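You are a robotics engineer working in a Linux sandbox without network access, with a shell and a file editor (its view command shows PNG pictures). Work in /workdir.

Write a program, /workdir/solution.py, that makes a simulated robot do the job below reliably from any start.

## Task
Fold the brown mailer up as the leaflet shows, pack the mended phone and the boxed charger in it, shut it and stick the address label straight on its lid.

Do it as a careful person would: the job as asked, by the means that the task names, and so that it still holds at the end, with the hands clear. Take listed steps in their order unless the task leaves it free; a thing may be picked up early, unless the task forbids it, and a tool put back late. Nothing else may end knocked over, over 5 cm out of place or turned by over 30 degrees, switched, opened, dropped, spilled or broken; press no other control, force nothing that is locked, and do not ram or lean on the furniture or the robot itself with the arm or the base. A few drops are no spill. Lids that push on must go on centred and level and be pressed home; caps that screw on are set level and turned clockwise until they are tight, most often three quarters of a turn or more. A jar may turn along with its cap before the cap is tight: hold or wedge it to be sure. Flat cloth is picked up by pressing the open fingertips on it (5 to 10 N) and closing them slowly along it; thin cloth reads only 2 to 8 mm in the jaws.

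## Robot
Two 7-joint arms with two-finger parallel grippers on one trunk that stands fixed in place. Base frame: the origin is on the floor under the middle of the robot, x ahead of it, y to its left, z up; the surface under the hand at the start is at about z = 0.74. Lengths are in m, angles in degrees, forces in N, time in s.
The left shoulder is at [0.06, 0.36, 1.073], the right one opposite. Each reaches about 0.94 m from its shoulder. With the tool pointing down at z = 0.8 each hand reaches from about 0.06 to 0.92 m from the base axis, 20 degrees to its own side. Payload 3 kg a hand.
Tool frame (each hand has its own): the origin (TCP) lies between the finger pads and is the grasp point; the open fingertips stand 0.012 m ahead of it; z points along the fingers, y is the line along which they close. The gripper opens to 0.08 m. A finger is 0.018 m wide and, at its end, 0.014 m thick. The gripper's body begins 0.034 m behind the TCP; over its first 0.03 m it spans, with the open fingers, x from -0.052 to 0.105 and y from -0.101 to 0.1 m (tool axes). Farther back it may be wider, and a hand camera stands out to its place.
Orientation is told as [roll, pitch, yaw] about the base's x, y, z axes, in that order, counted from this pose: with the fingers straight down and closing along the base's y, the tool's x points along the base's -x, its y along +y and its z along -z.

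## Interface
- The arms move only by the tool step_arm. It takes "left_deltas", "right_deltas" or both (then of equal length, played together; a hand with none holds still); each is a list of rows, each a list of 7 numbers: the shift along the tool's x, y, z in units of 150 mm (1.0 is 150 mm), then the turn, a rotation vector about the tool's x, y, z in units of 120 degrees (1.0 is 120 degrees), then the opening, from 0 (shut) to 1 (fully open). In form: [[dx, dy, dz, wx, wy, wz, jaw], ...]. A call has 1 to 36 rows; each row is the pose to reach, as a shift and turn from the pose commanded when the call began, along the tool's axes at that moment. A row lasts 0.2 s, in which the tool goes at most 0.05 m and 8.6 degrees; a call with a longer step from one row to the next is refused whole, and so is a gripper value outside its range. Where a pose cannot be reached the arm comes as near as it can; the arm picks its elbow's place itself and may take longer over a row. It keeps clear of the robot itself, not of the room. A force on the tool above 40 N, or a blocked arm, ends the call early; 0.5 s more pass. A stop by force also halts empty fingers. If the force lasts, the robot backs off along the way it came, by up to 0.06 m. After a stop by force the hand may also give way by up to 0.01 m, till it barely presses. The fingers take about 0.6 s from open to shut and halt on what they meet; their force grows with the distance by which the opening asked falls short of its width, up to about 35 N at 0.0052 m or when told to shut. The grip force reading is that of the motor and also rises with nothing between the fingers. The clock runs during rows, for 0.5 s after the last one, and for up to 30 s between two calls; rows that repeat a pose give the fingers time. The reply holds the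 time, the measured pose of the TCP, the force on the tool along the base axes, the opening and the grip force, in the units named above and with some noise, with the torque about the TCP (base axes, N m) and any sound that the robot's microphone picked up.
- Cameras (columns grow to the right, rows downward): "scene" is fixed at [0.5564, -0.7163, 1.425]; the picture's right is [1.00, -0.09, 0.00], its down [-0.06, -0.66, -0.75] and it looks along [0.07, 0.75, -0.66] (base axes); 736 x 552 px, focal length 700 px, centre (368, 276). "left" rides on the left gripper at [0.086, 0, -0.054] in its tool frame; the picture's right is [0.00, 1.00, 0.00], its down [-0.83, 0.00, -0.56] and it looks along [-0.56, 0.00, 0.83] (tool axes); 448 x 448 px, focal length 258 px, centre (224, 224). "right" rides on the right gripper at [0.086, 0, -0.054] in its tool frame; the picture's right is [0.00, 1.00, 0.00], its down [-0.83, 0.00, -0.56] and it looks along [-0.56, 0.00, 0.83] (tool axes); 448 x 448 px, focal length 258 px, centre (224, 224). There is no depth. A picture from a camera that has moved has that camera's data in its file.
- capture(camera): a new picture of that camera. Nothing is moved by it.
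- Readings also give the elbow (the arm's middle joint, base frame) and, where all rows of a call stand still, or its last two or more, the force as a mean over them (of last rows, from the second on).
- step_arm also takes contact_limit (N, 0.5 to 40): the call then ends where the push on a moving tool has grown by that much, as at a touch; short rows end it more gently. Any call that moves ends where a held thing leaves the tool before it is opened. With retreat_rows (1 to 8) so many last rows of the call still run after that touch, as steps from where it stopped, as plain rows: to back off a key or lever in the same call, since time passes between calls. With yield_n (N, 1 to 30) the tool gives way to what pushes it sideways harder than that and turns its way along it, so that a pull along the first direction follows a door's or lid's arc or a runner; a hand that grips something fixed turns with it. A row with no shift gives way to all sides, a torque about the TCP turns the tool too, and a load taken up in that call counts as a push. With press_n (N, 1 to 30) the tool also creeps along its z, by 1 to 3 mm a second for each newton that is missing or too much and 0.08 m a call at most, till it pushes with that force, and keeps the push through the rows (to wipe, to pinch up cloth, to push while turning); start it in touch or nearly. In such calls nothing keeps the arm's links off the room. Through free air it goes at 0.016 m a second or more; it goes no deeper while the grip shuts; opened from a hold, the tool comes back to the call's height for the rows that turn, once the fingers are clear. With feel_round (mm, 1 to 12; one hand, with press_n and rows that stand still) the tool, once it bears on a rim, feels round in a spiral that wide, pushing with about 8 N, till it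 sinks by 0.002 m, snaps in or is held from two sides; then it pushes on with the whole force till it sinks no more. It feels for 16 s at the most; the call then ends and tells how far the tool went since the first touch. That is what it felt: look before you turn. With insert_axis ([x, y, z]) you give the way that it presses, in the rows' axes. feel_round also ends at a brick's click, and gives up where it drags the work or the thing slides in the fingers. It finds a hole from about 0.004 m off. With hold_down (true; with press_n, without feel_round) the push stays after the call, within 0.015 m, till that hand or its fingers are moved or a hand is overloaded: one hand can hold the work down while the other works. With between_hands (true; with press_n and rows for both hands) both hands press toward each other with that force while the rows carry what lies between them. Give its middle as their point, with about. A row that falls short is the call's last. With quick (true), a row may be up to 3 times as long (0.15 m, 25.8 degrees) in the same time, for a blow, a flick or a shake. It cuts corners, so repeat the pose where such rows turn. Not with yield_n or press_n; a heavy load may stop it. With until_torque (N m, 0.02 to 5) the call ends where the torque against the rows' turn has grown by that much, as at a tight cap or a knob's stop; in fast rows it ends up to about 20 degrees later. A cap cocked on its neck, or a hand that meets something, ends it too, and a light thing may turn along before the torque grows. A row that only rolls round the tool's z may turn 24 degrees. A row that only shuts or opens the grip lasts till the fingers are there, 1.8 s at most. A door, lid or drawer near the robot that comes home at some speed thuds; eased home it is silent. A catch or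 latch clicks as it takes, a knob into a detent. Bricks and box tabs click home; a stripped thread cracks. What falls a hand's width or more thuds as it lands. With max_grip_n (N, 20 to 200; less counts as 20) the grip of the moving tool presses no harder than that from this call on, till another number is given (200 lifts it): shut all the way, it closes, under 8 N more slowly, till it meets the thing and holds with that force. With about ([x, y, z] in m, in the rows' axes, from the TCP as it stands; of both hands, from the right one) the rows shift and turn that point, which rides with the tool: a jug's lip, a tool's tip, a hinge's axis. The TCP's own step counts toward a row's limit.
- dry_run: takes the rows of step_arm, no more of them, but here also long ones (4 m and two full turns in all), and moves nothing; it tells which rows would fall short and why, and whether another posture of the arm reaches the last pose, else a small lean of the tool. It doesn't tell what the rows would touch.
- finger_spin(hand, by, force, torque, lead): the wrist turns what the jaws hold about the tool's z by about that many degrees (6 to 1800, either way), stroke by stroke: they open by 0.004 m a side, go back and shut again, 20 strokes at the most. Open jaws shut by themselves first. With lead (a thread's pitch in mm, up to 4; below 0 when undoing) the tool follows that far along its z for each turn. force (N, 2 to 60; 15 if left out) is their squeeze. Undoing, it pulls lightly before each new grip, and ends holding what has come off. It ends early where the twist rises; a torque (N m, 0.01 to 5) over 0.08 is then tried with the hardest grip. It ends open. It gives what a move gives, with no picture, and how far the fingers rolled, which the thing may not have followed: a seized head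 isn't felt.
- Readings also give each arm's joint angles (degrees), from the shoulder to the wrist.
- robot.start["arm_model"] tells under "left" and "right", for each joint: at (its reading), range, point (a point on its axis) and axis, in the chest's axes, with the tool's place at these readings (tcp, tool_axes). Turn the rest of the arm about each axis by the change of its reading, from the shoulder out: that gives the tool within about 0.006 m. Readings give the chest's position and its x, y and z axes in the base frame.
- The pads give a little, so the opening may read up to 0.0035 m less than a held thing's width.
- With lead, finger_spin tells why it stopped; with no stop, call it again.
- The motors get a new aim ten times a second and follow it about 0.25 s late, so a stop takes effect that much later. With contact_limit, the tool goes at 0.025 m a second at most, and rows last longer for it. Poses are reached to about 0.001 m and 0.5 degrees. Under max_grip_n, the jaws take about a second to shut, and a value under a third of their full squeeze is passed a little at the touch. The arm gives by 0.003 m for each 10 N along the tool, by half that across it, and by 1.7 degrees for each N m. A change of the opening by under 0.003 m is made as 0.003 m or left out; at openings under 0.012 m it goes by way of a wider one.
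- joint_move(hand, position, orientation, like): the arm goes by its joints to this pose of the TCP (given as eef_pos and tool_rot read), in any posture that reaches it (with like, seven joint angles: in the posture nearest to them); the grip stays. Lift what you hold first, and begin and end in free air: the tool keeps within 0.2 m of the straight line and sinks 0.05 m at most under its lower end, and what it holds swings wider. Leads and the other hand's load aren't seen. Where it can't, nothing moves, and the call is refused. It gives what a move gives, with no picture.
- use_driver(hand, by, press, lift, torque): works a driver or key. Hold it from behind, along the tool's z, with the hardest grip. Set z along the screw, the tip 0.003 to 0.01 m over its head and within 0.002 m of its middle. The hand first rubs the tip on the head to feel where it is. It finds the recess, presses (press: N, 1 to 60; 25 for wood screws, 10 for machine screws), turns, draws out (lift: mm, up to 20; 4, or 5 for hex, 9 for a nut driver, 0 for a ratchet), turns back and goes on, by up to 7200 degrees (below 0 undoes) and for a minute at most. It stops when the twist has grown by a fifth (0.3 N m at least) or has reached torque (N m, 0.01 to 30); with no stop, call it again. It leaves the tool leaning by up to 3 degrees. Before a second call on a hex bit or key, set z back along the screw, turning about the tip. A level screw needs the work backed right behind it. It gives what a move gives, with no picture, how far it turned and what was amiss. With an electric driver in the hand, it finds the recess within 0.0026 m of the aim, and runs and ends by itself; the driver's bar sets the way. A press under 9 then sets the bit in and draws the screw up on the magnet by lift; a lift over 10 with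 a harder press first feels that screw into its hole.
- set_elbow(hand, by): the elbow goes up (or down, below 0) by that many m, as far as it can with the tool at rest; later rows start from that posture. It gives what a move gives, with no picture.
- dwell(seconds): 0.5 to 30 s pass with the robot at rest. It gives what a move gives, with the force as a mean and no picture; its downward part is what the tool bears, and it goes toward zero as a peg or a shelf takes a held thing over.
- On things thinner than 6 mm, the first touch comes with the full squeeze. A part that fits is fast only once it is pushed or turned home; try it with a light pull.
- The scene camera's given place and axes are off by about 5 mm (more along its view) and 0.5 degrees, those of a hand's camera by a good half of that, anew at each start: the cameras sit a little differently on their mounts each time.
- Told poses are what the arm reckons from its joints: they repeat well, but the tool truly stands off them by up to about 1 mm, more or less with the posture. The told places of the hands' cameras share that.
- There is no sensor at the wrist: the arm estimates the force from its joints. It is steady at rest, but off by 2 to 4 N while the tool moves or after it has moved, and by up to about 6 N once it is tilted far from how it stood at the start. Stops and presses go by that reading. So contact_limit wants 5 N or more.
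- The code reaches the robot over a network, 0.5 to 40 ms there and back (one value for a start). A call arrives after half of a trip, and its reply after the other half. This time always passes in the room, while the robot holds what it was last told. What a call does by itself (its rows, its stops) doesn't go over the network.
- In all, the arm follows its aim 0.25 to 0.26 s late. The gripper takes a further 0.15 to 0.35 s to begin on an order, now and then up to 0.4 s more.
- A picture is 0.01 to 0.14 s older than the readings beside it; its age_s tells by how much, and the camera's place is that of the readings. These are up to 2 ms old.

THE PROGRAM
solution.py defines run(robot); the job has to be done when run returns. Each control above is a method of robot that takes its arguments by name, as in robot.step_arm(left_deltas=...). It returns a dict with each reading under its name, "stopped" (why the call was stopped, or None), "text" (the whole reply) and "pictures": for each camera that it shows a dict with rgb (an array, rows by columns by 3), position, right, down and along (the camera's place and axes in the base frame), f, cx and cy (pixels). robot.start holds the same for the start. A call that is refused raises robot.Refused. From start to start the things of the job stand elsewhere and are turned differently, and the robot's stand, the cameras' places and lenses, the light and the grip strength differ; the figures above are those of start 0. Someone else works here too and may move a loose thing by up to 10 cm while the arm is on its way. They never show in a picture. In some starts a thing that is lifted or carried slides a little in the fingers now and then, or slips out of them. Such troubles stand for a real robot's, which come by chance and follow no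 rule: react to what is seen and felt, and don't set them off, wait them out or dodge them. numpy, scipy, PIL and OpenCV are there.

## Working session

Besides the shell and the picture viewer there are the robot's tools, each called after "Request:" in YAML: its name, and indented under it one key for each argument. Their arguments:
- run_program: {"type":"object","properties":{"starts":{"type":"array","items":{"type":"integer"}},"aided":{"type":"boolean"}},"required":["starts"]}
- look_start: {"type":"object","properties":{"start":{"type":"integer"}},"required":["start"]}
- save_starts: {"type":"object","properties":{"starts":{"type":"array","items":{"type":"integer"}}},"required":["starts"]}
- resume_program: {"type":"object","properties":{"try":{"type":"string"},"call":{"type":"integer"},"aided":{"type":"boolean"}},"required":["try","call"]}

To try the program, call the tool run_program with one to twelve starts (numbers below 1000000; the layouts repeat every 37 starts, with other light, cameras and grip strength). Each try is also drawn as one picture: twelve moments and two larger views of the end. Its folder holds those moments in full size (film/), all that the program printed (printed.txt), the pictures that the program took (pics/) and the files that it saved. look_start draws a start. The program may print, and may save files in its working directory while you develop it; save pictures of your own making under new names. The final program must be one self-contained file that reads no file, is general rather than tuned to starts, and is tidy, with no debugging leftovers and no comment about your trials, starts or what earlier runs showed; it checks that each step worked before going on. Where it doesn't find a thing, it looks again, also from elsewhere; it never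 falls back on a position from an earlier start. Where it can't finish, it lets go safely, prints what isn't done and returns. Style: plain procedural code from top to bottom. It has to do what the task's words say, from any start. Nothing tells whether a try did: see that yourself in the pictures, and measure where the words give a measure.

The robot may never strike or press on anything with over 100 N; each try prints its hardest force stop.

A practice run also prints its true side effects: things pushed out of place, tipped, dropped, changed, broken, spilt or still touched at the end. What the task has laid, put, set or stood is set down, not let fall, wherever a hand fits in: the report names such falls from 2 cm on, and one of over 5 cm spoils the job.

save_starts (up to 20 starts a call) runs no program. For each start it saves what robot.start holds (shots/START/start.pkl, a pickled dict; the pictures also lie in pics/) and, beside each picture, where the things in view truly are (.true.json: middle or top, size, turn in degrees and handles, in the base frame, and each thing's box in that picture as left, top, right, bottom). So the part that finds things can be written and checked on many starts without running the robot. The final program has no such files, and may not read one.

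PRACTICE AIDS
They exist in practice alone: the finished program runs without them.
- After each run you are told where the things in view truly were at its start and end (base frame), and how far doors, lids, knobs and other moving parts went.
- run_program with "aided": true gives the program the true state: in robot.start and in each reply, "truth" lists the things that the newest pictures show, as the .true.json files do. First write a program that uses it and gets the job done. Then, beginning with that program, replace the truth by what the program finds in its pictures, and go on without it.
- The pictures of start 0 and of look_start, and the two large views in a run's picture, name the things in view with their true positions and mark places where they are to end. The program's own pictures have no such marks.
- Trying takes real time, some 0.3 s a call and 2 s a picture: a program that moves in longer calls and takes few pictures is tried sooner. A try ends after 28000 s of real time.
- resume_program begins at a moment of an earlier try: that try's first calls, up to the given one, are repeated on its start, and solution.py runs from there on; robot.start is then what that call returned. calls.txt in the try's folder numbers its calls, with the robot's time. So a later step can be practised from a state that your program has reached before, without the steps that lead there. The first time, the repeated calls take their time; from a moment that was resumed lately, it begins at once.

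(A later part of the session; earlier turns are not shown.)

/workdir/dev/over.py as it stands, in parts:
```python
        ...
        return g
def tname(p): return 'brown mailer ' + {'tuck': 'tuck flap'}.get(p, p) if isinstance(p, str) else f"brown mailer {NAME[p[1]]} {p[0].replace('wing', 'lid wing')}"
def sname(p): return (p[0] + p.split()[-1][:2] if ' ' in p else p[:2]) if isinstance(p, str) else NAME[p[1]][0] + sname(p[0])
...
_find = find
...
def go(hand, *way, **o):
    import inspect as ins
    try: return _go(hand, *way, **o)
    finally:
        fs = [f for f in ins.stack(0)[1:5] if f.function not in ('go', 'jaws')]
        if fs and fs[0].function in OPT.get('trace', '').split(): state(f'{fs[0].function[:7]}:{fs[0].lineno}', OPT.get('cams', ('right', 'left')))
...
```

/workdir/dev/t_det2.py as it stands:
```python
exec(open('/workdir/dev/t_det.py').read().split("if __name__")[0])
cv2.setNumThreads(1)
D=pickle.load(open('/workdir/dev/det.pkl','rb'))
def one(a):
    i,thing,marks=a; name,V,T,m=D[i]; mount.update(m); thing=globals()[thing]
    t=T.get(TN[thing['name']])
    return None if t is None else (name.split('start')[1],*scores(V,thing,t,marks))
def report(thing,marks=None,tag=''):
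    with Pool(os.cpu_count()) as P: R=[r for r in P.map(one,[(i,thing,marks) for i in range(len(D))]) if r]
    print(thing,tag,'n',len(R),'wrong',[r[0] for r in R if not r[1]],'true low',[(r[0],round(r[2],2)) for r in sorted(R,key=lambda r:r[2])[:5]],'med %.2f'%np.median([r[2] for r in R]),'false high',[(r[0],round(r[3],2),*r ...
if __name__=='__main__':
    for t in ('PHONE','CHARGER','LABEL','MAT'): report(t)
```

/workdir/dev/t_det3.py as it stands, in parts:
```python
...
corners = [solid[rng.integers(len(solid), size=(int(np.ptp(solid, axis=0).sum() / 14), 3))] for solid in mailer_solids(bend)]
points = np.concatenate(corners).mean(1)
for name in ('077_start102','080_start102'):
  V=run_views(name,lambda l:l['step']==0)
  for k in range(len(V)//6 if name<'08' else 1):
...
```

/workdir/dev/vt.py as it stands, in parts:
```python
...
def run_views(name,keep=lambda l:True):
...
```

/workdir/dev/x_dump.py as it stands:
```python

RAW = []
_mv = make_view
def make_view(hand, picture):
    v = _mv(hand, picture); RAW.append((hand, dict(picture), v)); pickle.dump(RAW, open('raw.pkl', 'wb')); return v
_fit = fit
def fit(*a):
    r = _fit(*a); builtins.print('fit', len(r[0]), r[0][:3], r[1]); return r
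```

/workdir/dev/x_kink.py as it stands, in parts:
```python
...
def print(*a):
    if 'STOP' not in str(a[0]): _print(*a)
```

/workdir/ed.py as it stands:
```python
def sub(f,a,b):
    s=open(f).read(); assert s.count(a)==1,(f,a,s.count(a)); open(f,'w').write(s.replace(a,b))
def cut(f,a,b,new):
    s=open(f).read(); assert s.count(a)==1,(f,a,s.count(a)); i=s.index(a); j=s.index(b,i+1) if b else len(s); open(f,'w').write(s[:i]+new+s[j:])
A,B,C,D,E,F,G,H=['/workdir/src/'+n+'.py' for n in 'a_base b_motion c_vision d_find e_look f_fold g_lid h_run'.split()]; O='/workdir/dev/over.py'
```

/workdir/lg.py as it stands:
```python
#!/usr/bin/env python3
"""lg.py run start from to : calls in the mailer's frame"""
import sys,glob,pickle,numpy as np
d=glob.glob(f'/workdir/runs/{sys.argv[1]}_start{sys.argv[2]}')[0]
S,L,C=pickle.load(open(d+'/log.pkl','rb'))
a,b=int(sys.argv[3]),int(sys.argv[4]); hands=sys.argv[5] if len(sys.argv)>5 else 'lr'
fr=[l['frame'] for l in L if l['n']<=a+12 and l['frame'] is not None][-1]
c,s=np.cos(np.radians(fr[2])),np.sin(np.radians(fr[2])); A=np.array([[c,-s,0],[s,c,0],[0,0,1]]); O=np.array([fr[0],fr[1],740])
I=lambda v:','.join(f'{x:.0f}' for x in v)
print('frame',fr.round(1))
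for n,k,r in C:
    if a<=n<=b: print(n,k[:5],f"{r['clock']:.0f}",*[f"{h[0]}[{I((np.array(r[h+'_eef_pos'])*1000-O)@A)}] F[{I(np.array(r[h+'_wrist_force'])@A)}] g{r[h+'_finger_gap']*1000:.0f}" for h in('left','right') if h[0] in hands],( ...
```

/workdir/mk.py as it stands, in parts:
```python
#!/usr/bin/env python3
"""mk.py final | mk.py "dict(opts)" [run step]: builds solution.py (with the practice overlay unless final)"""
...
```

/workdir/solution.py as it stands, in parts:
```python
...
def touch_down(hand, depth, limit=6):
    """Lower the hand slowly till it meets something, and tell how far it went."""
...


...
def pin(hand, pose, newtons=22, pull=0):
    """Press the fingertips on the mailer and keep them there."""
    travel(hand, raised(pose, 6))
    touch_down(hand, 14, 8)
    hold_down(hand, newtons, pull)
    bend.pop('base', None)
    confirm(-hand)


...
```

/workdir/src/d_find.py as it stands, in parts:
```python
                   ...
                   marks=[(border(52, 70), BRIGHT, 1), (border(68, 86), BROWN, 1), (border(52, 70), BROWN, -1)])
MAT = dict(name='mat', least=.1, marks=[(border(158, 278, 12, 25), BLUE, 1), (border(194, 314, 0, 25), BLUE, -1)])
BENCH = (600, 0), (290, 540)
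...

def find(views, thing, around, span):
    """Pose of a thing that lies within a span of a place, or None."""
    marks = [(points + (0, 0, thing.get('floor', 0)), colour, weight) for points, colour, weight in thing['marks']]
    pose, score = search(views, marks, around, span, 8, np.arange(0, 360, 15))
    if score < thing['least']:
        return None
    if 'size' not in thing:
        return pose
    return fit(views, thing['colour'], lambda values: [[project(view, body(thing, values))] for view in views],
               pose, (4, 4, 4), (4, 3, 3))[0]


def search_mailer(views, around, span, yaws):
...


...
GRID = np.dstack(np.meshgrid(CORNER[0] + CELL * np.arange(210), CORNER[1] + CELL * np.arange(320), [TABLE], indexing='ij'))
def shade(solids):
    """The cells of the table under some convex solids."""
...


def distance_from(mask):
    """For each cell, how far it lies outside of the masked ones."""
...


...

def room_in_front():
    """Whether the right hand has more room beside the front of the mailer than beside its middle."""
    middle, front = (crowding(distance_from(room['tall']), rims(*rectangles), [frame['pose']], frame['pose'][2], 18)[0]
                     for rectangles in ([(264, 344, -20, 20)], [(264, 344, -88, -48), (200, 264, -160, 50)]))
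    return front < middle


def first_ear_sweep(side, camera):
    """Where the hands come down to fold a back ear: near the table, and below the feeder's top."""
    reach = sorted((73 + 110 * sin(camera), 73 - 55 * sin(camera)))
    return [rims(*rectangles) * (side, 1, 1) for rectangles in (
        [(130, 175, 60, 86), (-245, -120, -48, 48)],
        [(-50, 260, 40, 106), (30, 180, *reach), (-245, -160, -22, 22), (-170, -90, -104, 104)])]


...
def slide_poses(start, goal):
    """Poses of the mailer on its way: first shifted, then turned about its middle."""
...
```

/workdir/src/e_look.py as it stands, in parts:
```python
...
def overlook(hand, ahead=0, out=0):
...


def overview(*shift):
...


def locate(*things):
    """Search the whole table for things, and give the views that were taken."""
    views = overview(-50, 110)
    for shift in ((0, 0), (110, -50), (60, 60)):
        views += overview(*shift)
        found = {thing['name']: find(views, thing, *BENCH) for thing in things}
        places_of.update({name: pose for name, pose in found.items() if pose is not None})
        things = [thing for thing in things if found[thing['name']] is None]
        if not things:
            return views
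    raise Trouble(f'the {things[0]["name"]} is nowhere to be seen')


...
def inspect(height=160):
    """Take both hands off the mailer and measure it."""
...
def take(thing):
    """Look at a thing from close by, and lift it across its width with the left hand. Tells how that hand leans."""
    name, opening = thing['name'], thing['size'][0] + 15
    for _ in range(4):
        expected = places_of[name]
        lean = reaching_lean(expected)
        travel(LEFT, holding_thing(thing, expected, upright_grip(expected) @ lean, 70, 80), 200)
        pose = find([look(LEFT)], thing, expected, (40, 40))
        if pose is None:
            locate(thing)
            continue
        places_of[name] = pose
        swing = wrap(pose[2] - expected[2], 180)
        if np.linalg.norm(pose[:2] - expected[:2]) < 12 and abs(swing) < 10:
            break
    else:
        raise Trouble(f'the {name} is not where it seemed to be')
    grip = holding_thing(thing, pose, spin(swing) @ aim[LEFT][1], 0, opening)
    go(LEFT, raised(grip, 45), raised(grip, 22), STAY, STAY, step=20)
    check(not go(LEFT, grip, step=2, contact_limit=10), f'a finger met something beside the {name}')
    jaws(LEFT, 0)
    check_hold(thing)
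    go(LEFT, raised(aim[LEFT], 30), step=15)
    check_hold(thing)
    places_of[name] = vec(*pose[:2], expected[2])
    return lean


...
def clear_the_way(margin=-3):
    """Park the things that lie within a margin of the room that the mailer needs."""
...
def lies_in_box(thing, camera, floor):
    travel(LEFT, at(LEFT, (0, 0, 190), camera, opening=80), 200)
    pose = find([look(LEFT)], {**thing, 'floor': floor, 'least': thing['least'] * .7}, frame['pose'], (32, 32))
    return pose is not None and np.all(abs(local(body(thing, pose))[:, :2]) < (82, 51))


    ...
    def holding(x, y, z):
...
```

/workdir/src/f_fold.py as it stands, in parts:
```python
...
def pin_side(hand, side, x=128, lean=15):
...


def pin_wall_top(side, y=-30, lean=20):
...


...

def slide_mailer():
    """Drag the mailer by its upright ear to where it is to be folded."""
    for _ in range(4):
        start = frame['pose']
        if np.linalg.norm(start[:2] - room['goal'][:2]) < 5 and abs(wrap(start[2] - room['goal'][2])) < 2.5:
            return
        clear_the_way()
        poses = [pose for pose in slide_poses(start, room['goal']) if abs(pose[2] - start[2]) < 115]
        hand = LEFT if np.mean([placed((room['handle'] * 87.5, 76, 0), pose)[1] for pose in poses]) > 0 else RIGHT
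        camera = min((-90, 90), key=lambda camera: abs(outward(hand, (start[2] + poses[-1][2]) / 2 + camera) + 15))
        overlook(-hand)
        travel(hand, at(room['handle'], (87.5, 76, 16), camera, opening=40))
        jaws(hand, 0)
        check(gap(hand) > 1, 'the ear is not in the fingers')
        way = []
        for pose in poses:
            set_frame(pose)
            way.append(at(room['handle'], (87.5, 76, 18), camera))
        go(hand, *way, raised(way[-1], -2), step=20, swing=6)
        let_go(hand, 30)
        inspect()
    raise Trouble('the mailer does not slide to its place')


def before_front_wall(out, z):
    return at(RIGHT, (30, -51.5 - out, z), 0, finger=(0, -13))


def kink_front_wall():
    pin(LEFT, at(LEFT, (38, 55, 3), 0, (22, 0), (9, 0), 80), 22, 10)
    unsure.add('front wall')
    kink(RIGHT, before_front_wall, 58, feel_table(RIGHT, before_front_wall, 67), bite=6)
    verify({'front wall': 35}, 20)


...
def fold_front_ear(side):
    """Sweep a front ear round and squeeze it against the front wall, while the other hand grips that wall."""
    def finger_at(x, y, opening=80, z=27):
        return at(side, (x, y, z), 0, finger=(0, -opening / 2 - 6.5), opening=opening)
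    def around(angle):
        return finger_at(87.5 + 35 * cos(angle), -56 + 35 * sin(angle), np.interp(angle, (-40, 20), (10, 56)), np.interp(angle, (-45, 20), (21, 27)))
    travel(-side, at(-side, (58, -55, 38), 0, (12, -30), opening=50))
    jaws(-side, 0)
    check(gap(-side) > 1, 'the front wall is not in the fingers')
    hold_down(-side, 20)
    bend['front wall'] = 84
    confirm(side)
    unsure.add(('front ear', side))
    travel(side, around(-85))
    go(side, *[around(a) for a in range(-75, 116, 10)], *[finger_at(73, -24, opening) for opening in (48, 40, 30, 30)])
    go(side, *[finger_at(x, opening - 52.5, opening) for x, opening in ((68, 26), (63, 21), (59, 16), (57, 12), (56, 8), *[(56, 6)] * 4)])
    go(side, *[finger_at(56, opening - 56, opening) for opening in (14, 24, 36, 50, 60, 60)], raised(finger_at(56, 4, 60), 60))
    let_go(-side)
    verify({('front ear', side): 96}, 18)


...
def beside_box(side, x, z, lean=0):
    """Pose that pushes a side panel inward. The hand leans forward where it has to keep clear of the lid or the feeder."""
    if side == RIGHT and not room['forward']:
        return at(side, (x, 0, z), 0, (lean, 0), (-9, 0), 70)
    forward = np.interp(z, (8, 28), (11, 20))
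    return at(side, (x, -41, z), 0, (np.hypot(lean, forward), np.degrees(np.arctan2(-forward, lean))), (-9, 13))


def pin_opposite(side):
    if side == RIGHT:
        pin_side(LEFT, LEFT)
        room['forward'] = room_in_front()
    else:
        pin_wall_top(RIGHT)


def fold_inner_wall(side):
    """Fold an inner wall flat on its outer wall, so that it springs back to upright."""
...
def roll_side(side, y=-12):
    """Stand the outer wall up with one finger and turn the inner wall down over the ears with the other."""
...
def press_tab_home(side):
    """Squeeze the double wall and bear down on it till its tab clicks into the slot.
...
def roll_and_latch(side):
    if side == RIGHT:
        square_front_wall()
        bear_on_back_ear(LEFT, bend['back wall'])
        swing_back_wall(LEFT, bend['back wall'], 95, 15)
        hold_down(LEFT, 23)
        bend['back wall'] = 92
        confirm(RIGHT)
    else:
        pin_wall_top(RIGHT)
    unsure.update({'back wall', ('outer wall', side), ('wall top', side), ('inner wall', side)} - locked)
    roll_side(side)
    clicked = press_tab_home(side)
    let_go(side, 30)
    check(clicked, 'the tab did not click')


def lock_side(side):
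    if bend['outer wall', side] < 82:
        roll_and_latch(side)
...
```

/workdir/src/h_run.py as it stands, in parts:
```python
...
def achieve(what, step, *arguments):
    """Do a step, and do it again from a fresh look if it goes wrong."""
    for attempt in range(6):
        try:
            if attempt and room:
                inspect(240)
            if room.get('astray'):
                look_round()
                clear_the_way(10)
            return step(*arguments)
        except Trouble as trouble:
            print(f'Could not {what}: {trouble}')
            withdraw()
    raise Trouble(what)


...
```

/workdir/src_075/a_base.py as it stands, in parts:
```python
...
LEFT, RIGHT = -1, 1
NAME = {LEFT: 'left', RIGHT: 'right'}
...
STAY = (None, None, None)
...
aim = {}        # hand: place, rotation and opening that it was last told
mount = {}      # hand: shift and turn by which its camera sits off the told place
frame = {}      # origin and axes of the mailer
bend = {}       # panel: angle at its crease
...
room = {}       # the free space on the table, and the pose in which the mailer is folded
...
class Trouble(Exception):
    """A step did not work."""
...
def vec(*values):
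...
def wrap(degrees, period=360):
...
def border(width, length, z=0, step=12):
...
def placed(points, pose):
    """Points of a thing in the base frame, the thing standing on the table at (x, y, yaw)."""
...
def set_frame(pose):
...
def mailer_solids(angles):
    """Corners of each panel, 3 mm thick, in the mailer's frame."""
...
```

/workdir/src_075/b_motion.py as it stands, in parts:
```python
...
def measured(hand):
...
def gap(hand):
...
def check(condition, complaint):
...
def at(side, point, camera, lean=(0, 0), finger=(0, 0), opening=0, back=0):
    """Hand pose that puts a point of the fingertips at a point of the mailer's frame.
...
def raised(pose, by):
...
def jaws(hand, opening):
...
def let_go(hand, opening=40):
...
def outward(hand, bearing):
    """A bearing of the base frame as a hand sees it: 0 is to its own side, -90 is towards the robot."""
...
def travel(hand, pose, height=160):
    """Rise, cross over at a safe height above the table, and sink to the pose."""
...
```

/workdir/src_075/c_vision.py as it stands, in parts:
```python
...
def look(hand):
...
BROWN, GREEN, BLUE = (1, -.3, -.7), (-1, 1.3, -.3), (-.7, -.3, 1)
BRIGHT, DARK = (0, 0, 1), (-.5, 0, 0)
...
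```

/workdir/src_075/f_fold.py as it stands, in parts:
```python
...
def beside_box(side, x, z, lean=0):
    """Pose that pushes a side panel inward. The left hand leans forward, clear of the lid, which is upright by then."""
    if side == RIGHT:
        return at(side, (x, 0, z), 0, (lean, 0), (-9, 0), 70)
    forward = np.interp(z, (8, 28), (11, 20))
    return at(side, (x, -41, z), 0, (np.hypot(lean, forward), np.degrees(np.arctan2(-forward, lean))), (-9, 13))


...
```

```bash
cd /workdir && grep -h "find ma" runs/07[67]*/full.txt | awk '{print $3}' | sort -n | tr '\n' ' '; cat > /tmp/p3.py <<'EOF'
from ed import *
# detection
sub(D,"MAT = dict(name='mat', least=.1, marks=[(border(158, 278, 12, 25), BLUE, 1), (border(194, 314, 0, 25), BLUE, -1)])",
"""MAT = dict(name='mat', least=.17, marks=[(points, colour, weight) for colour in (BLUE, DARK)
                                         for points, weight in ((border(158, 278, 12, 25), 1), (border(194, 314, 0, 25), -1))])""")
sub(D,'''def find(views, thing, around, span):
    """Pose of a thing that lies within a span of a place, or None."""''','''def find(views, thing, around, span, strictness=1):
    """Pose of a thing that lies within a span of a place, or None."""''')
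sub(D,"if score < thing['least']:","if score < strictness * thing['least']:")
sub(D,'''    points = np.concatenate(corners).mean(1)
    return search(views, [(points, BROWN, 1)], around, span, 16, yaws)[0]
''','''    marks = [(np.concatenate(corners).mean(1), BROWN, 1)]
    if not bend:
        middle = vec(600, 0, 0)
        apart = distance_from(shade([placed(solid, middle) for solid in mailer_solids(bend)]))
        marks.append((GRID[abs(apart - 16) < 2][::4] - placed((0, 0, 0), middle), BROWN, -.7))
    return search(views, marks, around, span, 16, yaws)[0]
''')
sub(E,'''    for shift in ((0, 0), (110, -50), (60, 60)):
        views += overview(*shift)
        found = {thing['name']: find(views, thing, *BENCH) for thing in things}
''','''    for shift, strictness in (((0, 0), 1), ((110, -50), .92), ((60, 60), .8)):
        views += overview(*shift)
        found = {thing['name']: find(views, thing, *BENCH, strictness) for thing in things}
''')
sub(E,"pose = find([look(LEFT)], thing, expected, (40, 40))","pose = find([look(LEFT)], thing, expected, (40, 40), .75)")
sub(E,"pose = find([look(LEFT)], {**thing, 'floor': floor, 'least': thing['least'] * .7}, frame['pose'], (32, 32))","pose = find([look(LEFT)], {**thing, 'floor': floor}, frame['pose'], (32, 32), .7)")
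sub(O,"def find(views, thing, around, span):\n    p = _find(views, thing, around, span);","def find(views, thing, around, span, *k):\n    p = _find(views, thing, around, span, *k);")
# no forward variant
cut(D,'def room_in_front','def first_ear_sweep','')
sub(F,'''    """Pose that pushes a side panel inward. The hand leans forward where it has to keep clear of the lid or the feeder."""
    if side == RIGHT and not room['forward']:
''','''    """Pose that pushes a side panel inward. The left hand leans forward, clear of the lid, which is upright by then."""
    if side == RIGHT:
''')
sub(F,"        room['forward'] = room_in_front()\n","")
cut(F,'def slide_mailer','def before_front_wall','''def in_its_place(shift, swing):
    off = frame['pose'] - room['goal']
    return np.linalg.norm(off[:2]) < shift and abs(wrap(off[2])) < swing


def drag(hand, holding, poses):
    """Grip a panel, the hand's pose on it being holding(), and drag the mailer through poses."""
    travel(hand, (*holding()[:2], 45))
    jaws(hand, 0)
    check(gap(hand) > 1, 'the mailer is not in the fingers')
    way = []
    for pose in poses:
        set_frame(pose)
        way.append(raised(holding(), 2))
    go(hand, *way, holding(), step=20, swing=6)
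    let_go(hand, 30)
    inspect()


def slide_mailer():
    """Drag the mailer by its upright ear to where it is to be folded."""
    for _ in range(4):
        if in_its_place(5, 2.5):
            return
        clear_the_way()
        start = frame['pose']
        poses = [pose for pose in slide_poses(start, room['goal']) if abs(pose[2] - start[2]) < 115]
        hand = LEFT if np.mean([placed((room['handle'] * 87.5, 76, 0), pose)[1] for pose in poses]) > 0 else RIGHT
        camera = min((-90, 90), key=lambda camera: abs(outward(hand, (start[2] + poses[-1][2]) / 2 + camera) + 15))
        overlook(-hand)
        drag(hand, lambda: at(room['handle'], (87.5, 76, 16), camera), poses)
    raise Trouble('the mailer does not slide to its place')


def on_front_wall(side, opening=0):
    return at(side, (58, -55, 38), 0, (12, -30), opening=opening)


def slide_back():
    """Drag the mailer back by its front wall where the folding has pushed it out of its place."""
    if not in_its_place(10, 3):
        bend['front wall'] = 84
        drag(RIGHT, lambda: on_front_wall(RIGHT), [frame['pose'], room['goal']])


''')
sub(F,"    travel(-side, at(-side, (58, -55, 38), 0, (12, -30), opening=50))\n","    slide_back()\n    travel(-side, on_front_wall(-side, 50))\n")
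sub(F,'''    if side == RIGHT:
        pin_side(LEFT, LEFT)
    else:
        pin_wall_top(RIGHT)


def fold_inner''','''    if side == RIGHT:
        slide_back()
        pin_side(LEFT, LEFT)
    else:
        pin_wall_top(RIGHT)


def fold_inner''')
sub(F,"at(LEFT, (38, 55, 3)","at(LEFT, (38, 48, 3)")
sub(F,'''    roll_side(side)
    clicked = press_tab_home(side)
    let_go(side, 30)
    check(clicked, 'the tab did not click')
''','''    try:
        roll_side(side)
        check(press_tab_home(side), 'the tab did not click')
    except Trouble:
        jaws(side, 80)  # a loose wall would wedge between jaws that are only ajar
        raise
    let_go(side, 30)
''')
sub(H,"range(6)","range(8)")
EOF
PYTHONPATH=. python3 /tmp/p3.py; cat > dev/t_det4.py <<'EOF'
exec(open('/workdir/dev/t_det2.py').read().split("if __name__")[0])
def mail(i):
    name=D[i][0]; mount.update({h:np.zeros(6) for h in NAME}); V=run_views(name,lambda l:l['n']<=4 and l['step']==0)[:2]
    t=[tp(v['truth']['brown mailer']) for v in V if 'brown mailer' in v['truth']][0]
    global search
    old=search; out=[]
    def s2(views,marks,around,span,step,yaws):
        r=old(views,marks,around,span,step,yaws); far=yaws[abs(wrap(yaws-t[2]))>25]; far=far[np.argsort(wrap(far-t[2]-180))]
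        out.extend((r[1],old(views,marks,around,span,step,t[2]+np.arange(35,326,10))[1])); return r
    search=s2; p=search_mailer(V,(600, 0), (260, 360), np.arange(0, 360, 10)); search=old
    return name.split('start')[1],float(np.linalg.norm(p[:2]-t[:2]).round()),float(wrap(p[2]-t[2]).round()),round(float(out[0]),2),round(float(out[1]/out[0]),2)
if __name__=='__main__':
    with Pool(2) as P: R=P.map(mail,range(len(D)))
    print('worst err',sorted(R,key=lambda r:-r[1])[:3],'worst ratio',sorted(R,key=lambda r:-r[4])[:5],flush=True)
    report('MAT')
EOF
nohup python3 dev/t_det4.py > /tmp/det4.out 2>&1 &
```

```text
0.12 0.13 0.13 0.13 0.14 0.14 0.14 0.15 0.15 0.15 0.15 0.15 0.15 0.16 0.16 0.16 
```

```bash
cd /workdir && cat > dev/x_inj.py <<'EOF'

DONE = set()
_pth = press_tab_home
def press_tab_home(side):
    if side in DONE: return _pth(side)
    DONE.add(side)
    for opening, newtons in ((11, 12), (11, 20))[:1 + (side == LEFT)]: go(side, *[(None, None, opening)] * 8, press_n=newtons, hold_down=True)
    aim[-side] = (*measured(-side), aim[-side][2]); go(-side, raised(aim[-side], .5)); go(side, (None, None, 0), STAY)
    raise Trouble('injected')
_drag = drag
def drag(hand, holding, poses):
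    b = frame['pose']; _drag(hand, holding, poses)
    if STEP[0] > 3: print('  drag from', wrap(b - room['goal']), 'to', wrap(frame['pose'] - room['goal']), 'fwa %.0f' % bend['front wall'])
EOF
./mk.py "dict(strict=8,hush=1,extra='x_inj.py')"
```

```text
(no output)
```

Request:
run_program:
  starts: [80,96,89,102]
  aided: true

```text
start 80: the program ran to its end; ended at 1398 s after 733 calls; force stops 0; side effects: none; picture: runs/081_start80/film.png
truly, at the start (base frame, m): brown mailer middle [0.663, -0.154, 0.741], turned -21.0 degrees; mended phone middle [0.591, 0.156, 0.748], turned -174.0 degrees; brown mailer inside top [0.664, -0.151, 0.743], turned -21.0 degrees; boxed charger middle [0.694, 0.2, 0.749], turned 155.0 degrees; address label middle [0.57, -0.37, 0.815], turned -98.0 degrees; label feeder middle [0.615, -0.376, 0.777], turned -98.0 degrees; brown mailer front wall middle [0.634, -0.229, 0.741], turned to 0.0 degrees (shut 90.0, open 0.0); brown mailer left front ear middle [0.532, -0.188, 0.741], turned to -0.0 degrees (shut 90.0, open 0.0); brown mailer right front ear middle [0.736, -0.268, 0.741], turned to -0.0 degrees (shut 90.0, open 0.0); brown mailer left outer wall middle [0.551, -0.111, 0.741], turned to -0.0 degrees (shut 90.0, open 0.0); brown mailer left wall top middle [0.521, -0.099, 0.741], turned to -0.0 degrees (shut 90.0, open 0.0); display module middle [0.56, 0.32, 0.754], turned 90.0 degrees; brown mailer left lid wing middle [0.627, 0.031, 0.741], turned to 0.0 degrees (shut 90.0, open 0.0); brown mailer right outer wall middle [0.775, -0.198, 0.741], turned to -0.0 degrees (shut 90.0, open 0.0); brown mailer left inner wall middle [0.492, -0.087, 0.741], turned to -0.0 degrees (shut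 90.0, open 0.0); earpiece middle [0.635, 0.32, 0.754], turned -90.0 degrees
truly, at the end (base frame, m): address label middle [0.59, -0.013, 0.799], turned -105.0 degrees; brown mailer left wall top middle [0.623, 0.093, 0.8], turned to 86.1 degrees (shut 90.0, open 0.0); brown mailer right wall top middle [0.574, -0.075, 0.8], turned to 85.3 degrees (shut 90.0, open 0.0); brown mailer left lid wing middle [0.621, 0.083, 0.776], turned to 95.2 degrees (shut 90.0, open 0.0); brown mailer right lid wing middle [0.578, -0.065, 0.776], turned to 96.5 degrees (shut 90.0, open 0.0); brown mailer left inner wall middle [0.622, 0.089, 0.772], turned to 93.2 degrees (shut 90.0, open 0.0); brown mailer left outer wall middle [0.624, 0.096, 0.771], turned to 89.5 degrees (shut 90.0, open 0.0); brown mailer right outer wall middle [0.573, -0.078, 0.771], turned to 89.5 degrees (shut 90.0, open 0.0); brown mailer right inner wall middle [0.575, -0.072, 0.772], turned to 94.0 degrees (shut 90.0, open 0.0); brown mailer lid middle [0.599, 0.009, 0.797], turned to 91.5 degrees (shut 90.0, open 0.0); brown mailer front wall middle [0.549, 0.024, 0.77], turned to 89.3 degrees (shut 90.0, open 0.0); brown mailer tuck flap middle [0.551, 0.023, 0.769], turned to 88.1 degrees (shut 90.0, open 0.0); brown mailer back wall middle [0.647, -0.005, 0.771], turned to 91.2 degrees (shut 90.0, open 0.0); display module middle [0.56, 0.32, 0.754], turned 90.0 degrees; label feeder middle [0.614, -0.376, 0.777], turned -98.0 degrees; keypad middle [0.715, 0.32, 0.756], turned -90.0 degrees
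truly, parts that move: brown mailer front wall turns from 90 (shut) to 0 (open) degrees: 0 at the start, 0 to 162.8 on the way, 89.3 at the end; brown mailer left front ear turns from 90 (shut) to 0 (open) degrees: -0 at the start, -77.2 to 172 on the way, 89.4 at the end; brown mailer right front ear turns from 90 (shut) to 0 (open) degrees: -0 at the start, -77.2 to 172 on the way, 89.4 at the end; brown mailer left outer wall turns from 90 (shut) to 0 (open) degrees: -0 at the start, -0.2 to 90.6 on the way, 89.5 at the end; brown mailer left wall top turns from 90 (shut) to 0 (open) degrees: -0 at the start, -0 to 89.8 on the way, 86.1 at the end; brown mailer left lid wing turns from 90 (shut) to 0 (open) degrees: 0 at the start, 0 to 172 on the way, 95.2 at the end; brown mailer right outer wall turns from 90 (shut) to 0 (open) degrees: -0 at the start, -0.3 to 90.8 on the way, 89.5 at the end; brown mailer left inner wall turns from 90 (shut) to 0 (open) degrees: -0 at the start, -0.1 to 154.5 on the way, 93.2 at the end
[10@249]   drag from [15.8 -3.8  0.5] to [ 0.3 -0.3 -0.4] fwa 84
[12@336] Could not lock the right side: injected
[15@465] Could not lock the left side: injected
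[22@642] Could not shut the lid: the hand met nothing
[24@733] The mailer is folded, packed, shut and labelled.
[24@733] real 1990 s

start 96: the program ran to its end; ended at 1435 s after 776 calls; force stops 2, the hardest at 40 N; side effects: none; picture: runs/081_start96/film.png
truly, at the start (base frame, m): brown mailer middle [0.613, -0.18, 0.741], turned -72.0 degrees; mended phone middle [0.529, 0.141, 0.748], turned -110.0 degrees; brown mailer inside top [0.617, -0.179, 0.743], turned -72.0 degrees; boxed charger middle [0.673, 0.165, 0.749], turned 78.0 degrees; address label middle [0.497, -0.459, 0.815], turned -59.0 degrees; label feeder middle [0.535, -0.436, 0.777], turned -59.0 degrees; keypad middle [0.665, 0.27, 0.756], turned -90.0 degrees; earpiece middle [0.585, 0.27, 0.754], turned -90.0 degrees; brown mailer right front ear middle [0.573, -0.309, 0.741], turned to -0.0 degrees (shut 90.0, open 0.0); brown mailer left inner wall middle [0.555, -0.005, 0.741], turned to -0.0 degrees (shut 90.0, open 0.0); brown mailer right outer wall middle [0.651, -0.294, 0.741], turned to -0.0 degrees (shut 90.0, open 0.0); brown mailer right wall top middle [0.661, -0.324, 0.741], turned to -0.0 degrees (shut 90.0, open 0.0); brown mailer right inner wall middle [0.671, -0.354, 0.741], turned to -0.0 degrees (shut 90.0, open 0.0); display module middle [0.51, 0.27, 0.754], turned 90.0 degrees; brown mailer left wall top middle [0.565, -0.035, 0.741], turned to -0.0 degrees (shut 90.0, open 0.0); brown mailer left back ear middle [0.653, -0.051, 0.741], turned to 0.0 degrees (shut 90.0, open 0.0)
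truly, at the end (base frame, m): address label middle [0.603, -0.06, 0.799], turned -87.0 degrees; brown mailer left wall top middle [0.599, 0.049, 0.8], turned to 86.2 degrees (shut 90.0, open 0.0); brown mailer right wall top middle [0.61, -0.126, 0.8], turned to 85.2 degrees (shut 90.0, open 0.0); brown mailer left lid wing middle [0.601, 0.039, 0.776], turned to 96.3 degrees (shut 90.0, open 0.0); brown mailer right lid wing middle [0.611, -0.115, 0.776], turned to 96.0 degrees (shut 90.0, open 0.0); brown mailer left outer wall middle [0.599, 0.053, 0.771], turned to 89.5 degrees (shut 90.0, open 0.0); brown mailer left inner wall middle [0.599, 0.046, 0.772], turned to 93.1 degrees (shut 90.0, open 0.0); brown mailer right outer wall middle [0.61, -0.129, 0.771], turned to 89.5 degrees (shut 90.0, open 0.0); brown mailer right inner wall middle [0.61, -0.122, 0.772], turned to 94.1 degrees (shut 90.0, open 0.0); brown mailer lid middle [0.605, -0.038, 0.797], turned to 91.5 degrees (shut 90.0, open 0.0); brown mailer front wall middle [0.553, -0.041, 0.77], turned to 89.3 degrees (shut 90.0, open 0.0); brown mailer tuck flap middle [0.556, -0.041, 0.769], turned to 88.1 degrees (shut 90.0, open 0.0); brown mailer back wall middle [0.655, -0.035, 0.771], turned to 91.2 degrees (shut 90.0, open 0.0); keypad middle [0.665, 0.27, 0.756], turned -90.0 degrees; display module middle [0.51, 0.27, 0.754], turned 90.0 degrees; parts rest middle [0.61, 0.315, 0.746], turned -90.0 degrees
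truly, parts that move: brown mailer right front ear turns from 90 (shut) to 0 (open) degrees: -0 at the start, -77.8 to 172 on the way, 89.5 at the end; brown mailer left inner wall turns from 90 (shut) to 0 (open) degrees: -0 at the start, -0.1 to 154.8 on the way, 93.1 at the end; brown mailer right outer wall turns from 90 (shut) to 0 (open) degrees: -0 at the start, -0.3 to 90.5 on the way, 89.5 at the end; brown mailer right wall top turns from 90 (shut) to 0 (open) degrees: -0 at the start, -0 to 89.6 on the way, 85.2 at the end; brown mailer right inner wall turns from 90 (shut) to 0 (open) degrees: -0 at the start, -0 to 154.9 on the way, 94.1 at the end; brown mailer left wall top turns from 90 (shut) to 0 (open) degrees: -0 at the start, -0 to 89.2 on the way, 86.2 at the end; brown mailer left back ear turns from 90 (shut) to 0 (open) degrees: 0 at the start, 0 to 172 on the way, 89.4 at the end; brown mailer front wall turns from 90 (shut) to 0 (open) degrees: 0 at the start, 0 to 162.9 on the way, 89.3 at the end
[5@135]   STOP@135 l tcp[-35,50,17] F[-1,-0,2] q[-25,79,62,96,-70,41,-26]
[5@135]   STOP@135 r tcp[31,-120,13] F[0,-3,-0] q[-32,61,61,126,-80,52,-12]
[5@138] Could not lift the front wall: stopped in row 8 (left hand): the force on the tool passed its limit at 40 N
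[9@243]   STOP@243 l tcp[-135,0,17] F[0,-1,1] q[-42,74,61,116,-76,36,-23]
[9@243]   STOP@243 r tcp[88,36,59] F[3,-0,2] q[10,38,7,111,-111,10,-62]
[9@246] Could not raise the back wall: stopped in row 3 (left hand): the force on the tool passed its limit at 40 N
[10@301]   drag from [20.7  2.3  0.2] to [ 1.7 -0.3 -0.3] fwa 83
[12@387] Could not lock the right side: injected
[15@514] Could not lock the left side: injected
[24@776] The mailer is folded, packed, shut and labelled.
[24@776] real 2032 s

start 89: the program ran to its end; ended at 1411 s after 757 calls; force stops 1, the hardest at 46 N; side effects: none; picture: runs/081_start89/film.png
truly, at the start (base frame, m): brown mailer middle [0.491, 0.018, 0.741], turned -120.0 degrees; mended phone middle [0.665, 0.236, 0.748], turned -82.0 degrees; brown mailer inside top [0.495, 0.016, 0.743], turned -120.0 degrees; boxed charger middle [0.434, 0.243, 0.749], turned 53.0 degrees; address label middle [0.542, -0.293, 0.815], turned -92.0 degrees; label feeder middle [0.587, -0.294, 0.777], turned -92.0 degrees; brown mailer right lid wing middle [0.579, -0.149, 0.741], turned to 0.0 degrees (shut 90.0, open 0.0); brown mailer tuck flap middle [0.694, -0.1, 0.741], turned to -0.0 degrees (shut 90.0, open 0.0); brown mailer lid middle [0.629, -0.062, 0.741], turned to -0.0 degrees (shut 90.0, open 0.0); leaflet middle [0.875, -0.119, 0.873], turned -87.0 degrees; brown mailer right back ear middle [0.504, -0.117, 0.741], turned to 0.0 degrees (shut 90.0, open 0.0); brown mailer back wall middle [0.561, -0.023, 0.741], turned to -0.0 degrees (shut 90.0, open 0.0); brown mailer left inner wall middle [0.584, 0.177, 0.741], turned to -0.0 degrees (shut 90.0, open 0.0); brown mailer left wall top middle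 [0.568, 0.15, 0.741], turned to -0.0 degrees (shut 90.0, open 0.0); keypad middle [0.565, 0.37, 0.756], turned -90.0 degrees; brown mailer left outer wall middle [0.552, 0.122, 0.741], turned to -0.0 degrees (shut 90.0, open 0.0)
truly, at the end (base frame, m): address label middle [0.498, 0.037, 0.799], turned -93.0 degrees; brown mailer left wall top middle [0.505, 0.147, 0.8], turned to 85.4 degrees (shut 90.0, open 0.0); brown mailer right wall top middle [0.495, -0.028, 0.8], turned to 84.9 degrees (shut 90.0, open 0.0); brown mailer left lid wing middle [0.505, 0.136, 0.776], turned to 96.7 degrees (shut 90.0, open 0.0); brown mailer right lid wing middle [0.496, -0.018, 0.776], turned to 95.8 degrees (shut 90.0, open 0.0); brown mailer left outer wall middle [0.505, 0.15, 0.771], turned to 89.5 degrees (shut 90.0, open 0.0); brown mailer left inner wall middle [0.504, 0.143, 0.772], turned to 93.8 degrees (shut 90.0, open 0.0); brown mailer right outer wall middle [0.495, -0.032, 0.771], turned to 89.5 degrees (shut 90.0, open 0.0); brown mailer right inner wall middle [0.495, -0.025, 0.772], turned to 94.4 degrees (shut 90.0, open 0.0); brown mailer lid middle [0.5, 0.059, 0.797], turned to 91.5 degrees (shut 90.0, open 0.0); brown mailer front wall middle [0.448, 0.062, 0.77], turned to 89.3 degrees (shut 90.0, open 0.0); brown mailer tuck flap middle [0.451, 0.062, 0.769], turned to 88.1 degrees (shut 90.0, open 0.0); brown mailer back wall middle [0.55, 0.056, 0.771], turned to 91.2 degrees (shut 90.0, open 0.0); keypad middle [0.565, 0.37, 0.756], turned -90.0 degrees; display module middle [0.41, 0.37, 0.754], turned 90.0 degrees; label feeder middle [0.587, -0.294, 0.777], turned -92.0 degrees
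truly, parts that move: brown mailer right lid wing turns from 90 (shut) to 0 (open) degrees: 0 at the start, -3.2 to 172 on the way, 95.8 at the end; brown mailer tuck flap turns from 90 (shut) to 0 (open) degrees: -0 at the start, -2.6 to 125.2 on the way, 88.1 at the end; brown mailer lid turns from 90 (shut) to 0 (open) degrees: -0 at the start, -103.2 to 91.5 on the way, 91.5 at the end; brown mailer right back ear turns from 90 (shut) to 0 (open) degrees: 0 at the start, 0 to 172 on the way, 89.4 at the end; brown mailer back wall turns from 90 (shut) to 0 (open) degrees: -0 at the start, -0.1 to 92.8 on the way, 91.2 at the end; brown mailer left inner wall turns from 90 (shut) to 0 (open) degrees: -0 at the start, -0 to 154.9 on the way, 93.8 at the end; brown mailer left wall top turns from 90 (shut) to 0 (open) degrees: -0 at the start, -0 to 89.6 on the way, 85.4 at the end; brown mailer left outer wall turns from 90 (shut) to 0 (open) degrees: -0 at the start, -0.2 to 90.6 on the way, 89.5 at the end
[0@20]   NOT FOUND charger [434. 243.  53.] 0.46
[1@60]   NOT FOUND charger [407. 291.   0.] 0.49
[12@330] Could not lock the right side: injected
[12@370]   STOP@370 l tcp[-133,18,63] F[1,-2,3] q[-55,50,64,140,-119,41,98]
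[12@370]   STOP@370 r tcp[81,-11,52] F[-0,-1,0] q[-26,59,64,123,-74,53,89]
[12@374] Could not lock the right side: stopped in row 1 (right hand): the force on the tool passed its limit at 46 N
[15@501] Could not lock the left side: injected
[24@757] The mailer is folded, packed, shut and labelled.
[24@757] real 2026 s

start 102: the program ran to its end; ended at 1359 s after 720 calls; force stops 0; side effects: none; picture: runs/081_start102/film.png
truly, at the start (base frame, m): brown mailer middle [0.487, -0.043, 0.741], turned 145.0 degrees; mended phone middle [0.451, 0.185, 0.748], turned 45.0 degrees; brown mailer inside top [0.484, -0.046, 0.743], turned 145.0 degrees; boxed charger middle [0.723, 0.081, 0.749], turned -137.0 degrees; address label middle [0.436, -0.397, 0.815], turned -102.0 degrees; label feeder middle [0.48, -0.406, 0.777], turned -102.0 degrees; brown mailer front wall middle [0.533, 0.023, 0.741], turned to 0.0 degrees (shut 90.0, open 0.0); earpiece middle [0.535, 0.32, 0.754], turned -90.0 degrees; keypad middle [0.615, 0.32, 0.756], turned -90.0 degrees; brown mailer right front ear middle [0.443, 0.085, 0.741], turned to -0.0 degrees (shut 90.0, open 0.0); display module middle [0.46, 0.32, 0.754], turned 90.0 degrees; brown mailer left lid wing middle [0.476, -0.231, 0.741], turned to 0.0 degrees (shut 90.0, open 0.0); brown mailer left back ear middle [0.531, -0.171, 0.741], turned to 0.0 degrees (shut 90.0, open 0.0); brown mailer left inner wall middle [0.637, -0.149, 0.741], turned to -0.0 degrees (shut 90.0, open 0.0); brown mailer left front ear middle [0.622, -0.042, 0.741], turned to -0.0 degrees (shut 90.0, open 0.0); parts rest middle [0.56, 0.365, 0.746], turned -90.0 degrees
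truly, at the end (base frame, m): address label middle [0.514, -0.003, 0.799], turned -88.0 degrees; brown mailer left wall top middle [0.515, 0.106, 0.8], turned to 85.3 degrees (shut 90.0, open 0.0); brown mailer right wall top middle [0.518, -0.069, 0.8], turned to 85.1 degrees (shut 90.0, open 0.0); brown mailer left lid wing middle [0.516, 0.096, 0.776], turned to 96.7 degrees (shut 90.0, open 0.0); brown mailer right lid wing middle [0.519, -0.058, 0.776], turned to 96.6 degrees (shut 90.0, open 0.0); brown mailer left outer wall middle [0.515, 0.11, 0.771], turned to 89.5 degrees (shut 90.0, open 0.0); brown mailer right outer wall middle [0.518, -0.072, 0.771], turned to 89.5 degrees (shut 90.0, open 0.0); brown mailer left inner wall middle [0.515, 0.102, 0.772], turned to 94.0 degrees (shut 90.0, open 0.0); brown mailer right inner wall middle [0.518, -0.065, 0.772], turned to 94.2 degrees (shut 90.0, open 0.0); brown mailer lid middle [0.517, 0.019, 0.797], turned to 91.5 degrees (shut 90.0, open 0.0); brown mailer front wall middle [0.465, 0.018, 0.77], turned to 89.3 degrees (shut 90.0, open 0.0); brown mailer tuck flap middle [0.468, 0.018, 0.769], turned to 88.1 degrees (shut 90.0, open 0.0); brown mailer back wall middle [0.567, 0.019, 0.771], turned to 91.2 degrees (shut 90.0, open 0.0); display module middle [0.46, 0.32, 0.754], turned 90.0 degrees; keypad middle [0.615, 0.32, 0.756], turned -90.0 degrees; parts rest middle [0.56, 0.365, 0.746], turned -90.0 degrees
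truly, parts that move: brown mailer front wall turns from 90 (shut) to 0 (open) degrees: 0 at the start, 0 to 162.9 on the way, 89.3 at the end; brown mailer right front ear turns from 90 (shut) to 0 (open) degrees: -0 at the start, -77.7 to 172 on the way, 89.4 at the end; brown mailer left lid wing turns from 90 (shut) to 0 (open) degrees: 0 at the start, 0 to 172 on the way, 96.7 at the end; brown mailer left back ear turns from 90 (shut) to 0 (open) degrees: 0 at the start, 0 to 172 on the way, 89.5 at the end; brown mailer left inner wall turns from 90 (shut) to 0 (open) degrees: -0 at the start, -0 to 154.6 on the way, 94 at the end; brown mailer left front ear turns from 90 (shut) to 0 (open) degrees: -0 at the start, -77.7 to 172 on the way, 89.5 at the end; brown mailer left wall top turns from 90 (shut) to 0 (open) degrees: -0 at the start, -0 to 89.3 on the way, 85.3 at the end; brown mailer left outer wall turns from 90 (shut) to 0 (open) degrees: -0 at the start, -0.2 to 90.6 on the way, 89.5 at the end
[12@336] Could not lock the right side: injected
[15@464] Could not lock the left side: injected
[24@720] The mailer is folded, packed, shut and labelled.
[24@720] real 1966 s
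```

```bash
cat /tmp/det4.out | sed 's/np.float64//g'
```

```text
Traceback (most recent call last):
  File "/workdir/dev/t_det4.py", line 1, in <module>
    exec(open('/workdir/dev/t_det2.py').read().split("if __name__")[0])
    ~~~~^^^^^^^^^^^^^^^^^^^^^^^^^^^^^^^^^^^^^^^^^^^^^^^^^^^^^^^^^^^^^^^
  File "<string>", line 1
    exec(open('/workdir/dev/t_det.py').read().split("
                                                    ^
SyntaxError: unterminated string literal (detected at line 1)
```

```bash
cd /workdir; sed -i '1s|.*|exec(open("/workdir/dev/t_det2.py").read().rsplit("if __name__",1)[0])|' dev/t_det4.py && (nohup python3 dev/t_det4.py > /tmp/det4.out 2>&1 &) ; ./lg.py 081 80 630 648 | cut -c1-120; grep -A6 "^21@" runs/081_start80/full.txt | cut -c1-150; grep -A6 "^22@" runs/081_start80/full.txt | cut -c1-150
```

```text
frame [ 600.1   10.8 -106.5]
630 step_ 1205 l[-25,10,172] F[-0,-0,-0] g36 r[132,-40,74] F[2,-1,23] g79 
631 step_ 1206 l[-25,-36,191] F[-0,1,-1] g36 r[132,-40,74] F[3,-0,23] g79 
632 step_ 1207 l[-26,-37,239] F[-1,-1,0] g36 r[132,-40,74] F[3,-1,21] g79 
633 step_ 1208 l[-92,-57,239] F[-0,1,0] g36 r[132,-40,74] F[3,-1,21] g80 
634 step_ 1210 l[-92,-56,239] F[-0,-0,-1] g36 r[129,-41,231] F[-0,-2,-1] g80 
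635 joint 1213 l[-92,-56,239] F[-1,-1,-0] g36 r[145,29,292] F[-0,-2,-1] g80 
636 joint 1216 l[-122,-51,292] F[-1,1,-1] g36 r[145,29,292] F[-0,-1,-1] g80 
637 step_ 1218 l[-121,-50,292] F[-1,1,-0] g80 r[145,29,292] F[1,-1,-1] g80 
640 joint 1221 l[-101,-0,159] F[-1,-1,-0] g80 r[145,29,292] F[1,-1,-1] g80 
641 step_ 1224 l[-101,0,78] F[-0,-1,1] g60 r[145,29,292] F[0,-1,-0] g80 
642 step_ 1228 l[-102,0,68] F[-2,-0,8] g60 r[145,29,292] F[-0,-1,-0] g80 
643 step_ 1231 l[-102,0,67] F[-2,0,8] g60 r[145,29,337] F[-0,-1,-1] g80 
644 step_ 1234 l[-102,-0,108] F[-0,1,0] g60 r[145,29,337] F[0,-0,-1] g80 
645 step_ 1235 l[-101,0,196] F[0,0,-0] g60 r[145,29,337] F[-0,-1,-0] g80 
646 step_ 1236 l[-101,1,236] F[-0,-0,-2] g60 r[145,29,337] F[-0,-1,0] g80 
647 joint 1238 l[-122,-50,292] F[1,1,-0] g60 r[145,29,337] F[0,-1,0] g80 
648 step_ 1240 l[-123,-51,292] F[-0,0,0] g80 r[145,29,337] F[0,-1,0] g80 
21@618 stand the lid up
  v li=-3
22@639 shut the lid
Could not shut the lid: the hand met nothing
  c ERR[ 0.7  2.4 -0.6]
  v ERR[-1.7  1.3  0.4] li=88
23@672 stick the label on
22@639 shut the lid
Could not shut the lid: the hand met nothing
  c ERR[ 0.7  2.4 -0.6]
  v ERR[-1.7  1.3  0.4] li=88
23@672 stick the label on
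  find la 0.96 
  v pinch True {'slant': np.float64(-0.10949513418144724), 'shift': array([1.8, 0. , 1.7])} [ 2.8  1.3 36.2]
```

```bash
cd /workdir && python3 - <<'EOF'
from ed import *
sub(F,"    touch_down(hand, 14, 8)\n","    touch_down(hand, 18, 8)\n")
EOF
sleep 420; cat /tmp/det4.out | sed 's/np.float64//g'; ./mk.py final; python3 -m pyflakes solution.py 2>&1 | head; wc -l solution.py; cp solution.py final_082.py
```

```text
worst err [('20', 16.0, -2.0, 0.21, 0.77), ('8', 12.0, 0.0, 0.22, 0.75), ('14', 11.0, 0.0, 0.21, 0.75)] worst ratio [('26', 11.0, -4.0, 0.19, 0.88), ('19', 3.0, 0.0, 0.22, 0.85), ('28', 3.0, 0.0, 0.19, 0.85), ('24', 7.0, 4.0, 0.2, 0.85), ('98', 4.0, 1.0, 0.2, 0.85)]
python3.13: No module named pyflakes
1531 solution.py
```

```bash
cd /workdir && for i in $(seq 55); do grep -q MAT /tmp/det4.out && break; sleep 10; done; tail -1 /tmp/det4.out | sed 's/np.float64//g'; grep -h "find ma" runs/081*/full.txt
```

```text
MAT  n 55 wrong [] true low [('33', (0.26)), ('48', (0.3)), ('43', (0.3)), ('68', (0.3)), ('56', (0.3))] med 0.35 false high [('28', (0.26), 632, 534), ('3', (0.24), 632, 532), ('1', (0.24), 320, 490)] min ratio 1.20
  find ma 0.30 
  find ma 0.34 
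  find ma 0.29 
  find ma 0.24 
```

```bash
cd /workdir && python3 - <<'EOF'
from ed import *
cut(D,"MAT = dict(","BENCH =","MAT = dict(name='mat', least=.06, marks=[(border(158, 278, 12, 25), BLUE, 1), (border(194, 314, 0, 25), BLUE, -1)])\n")
EOF
./mk.py final; cp solution.py final_082.py
```

```text
(no output)
```

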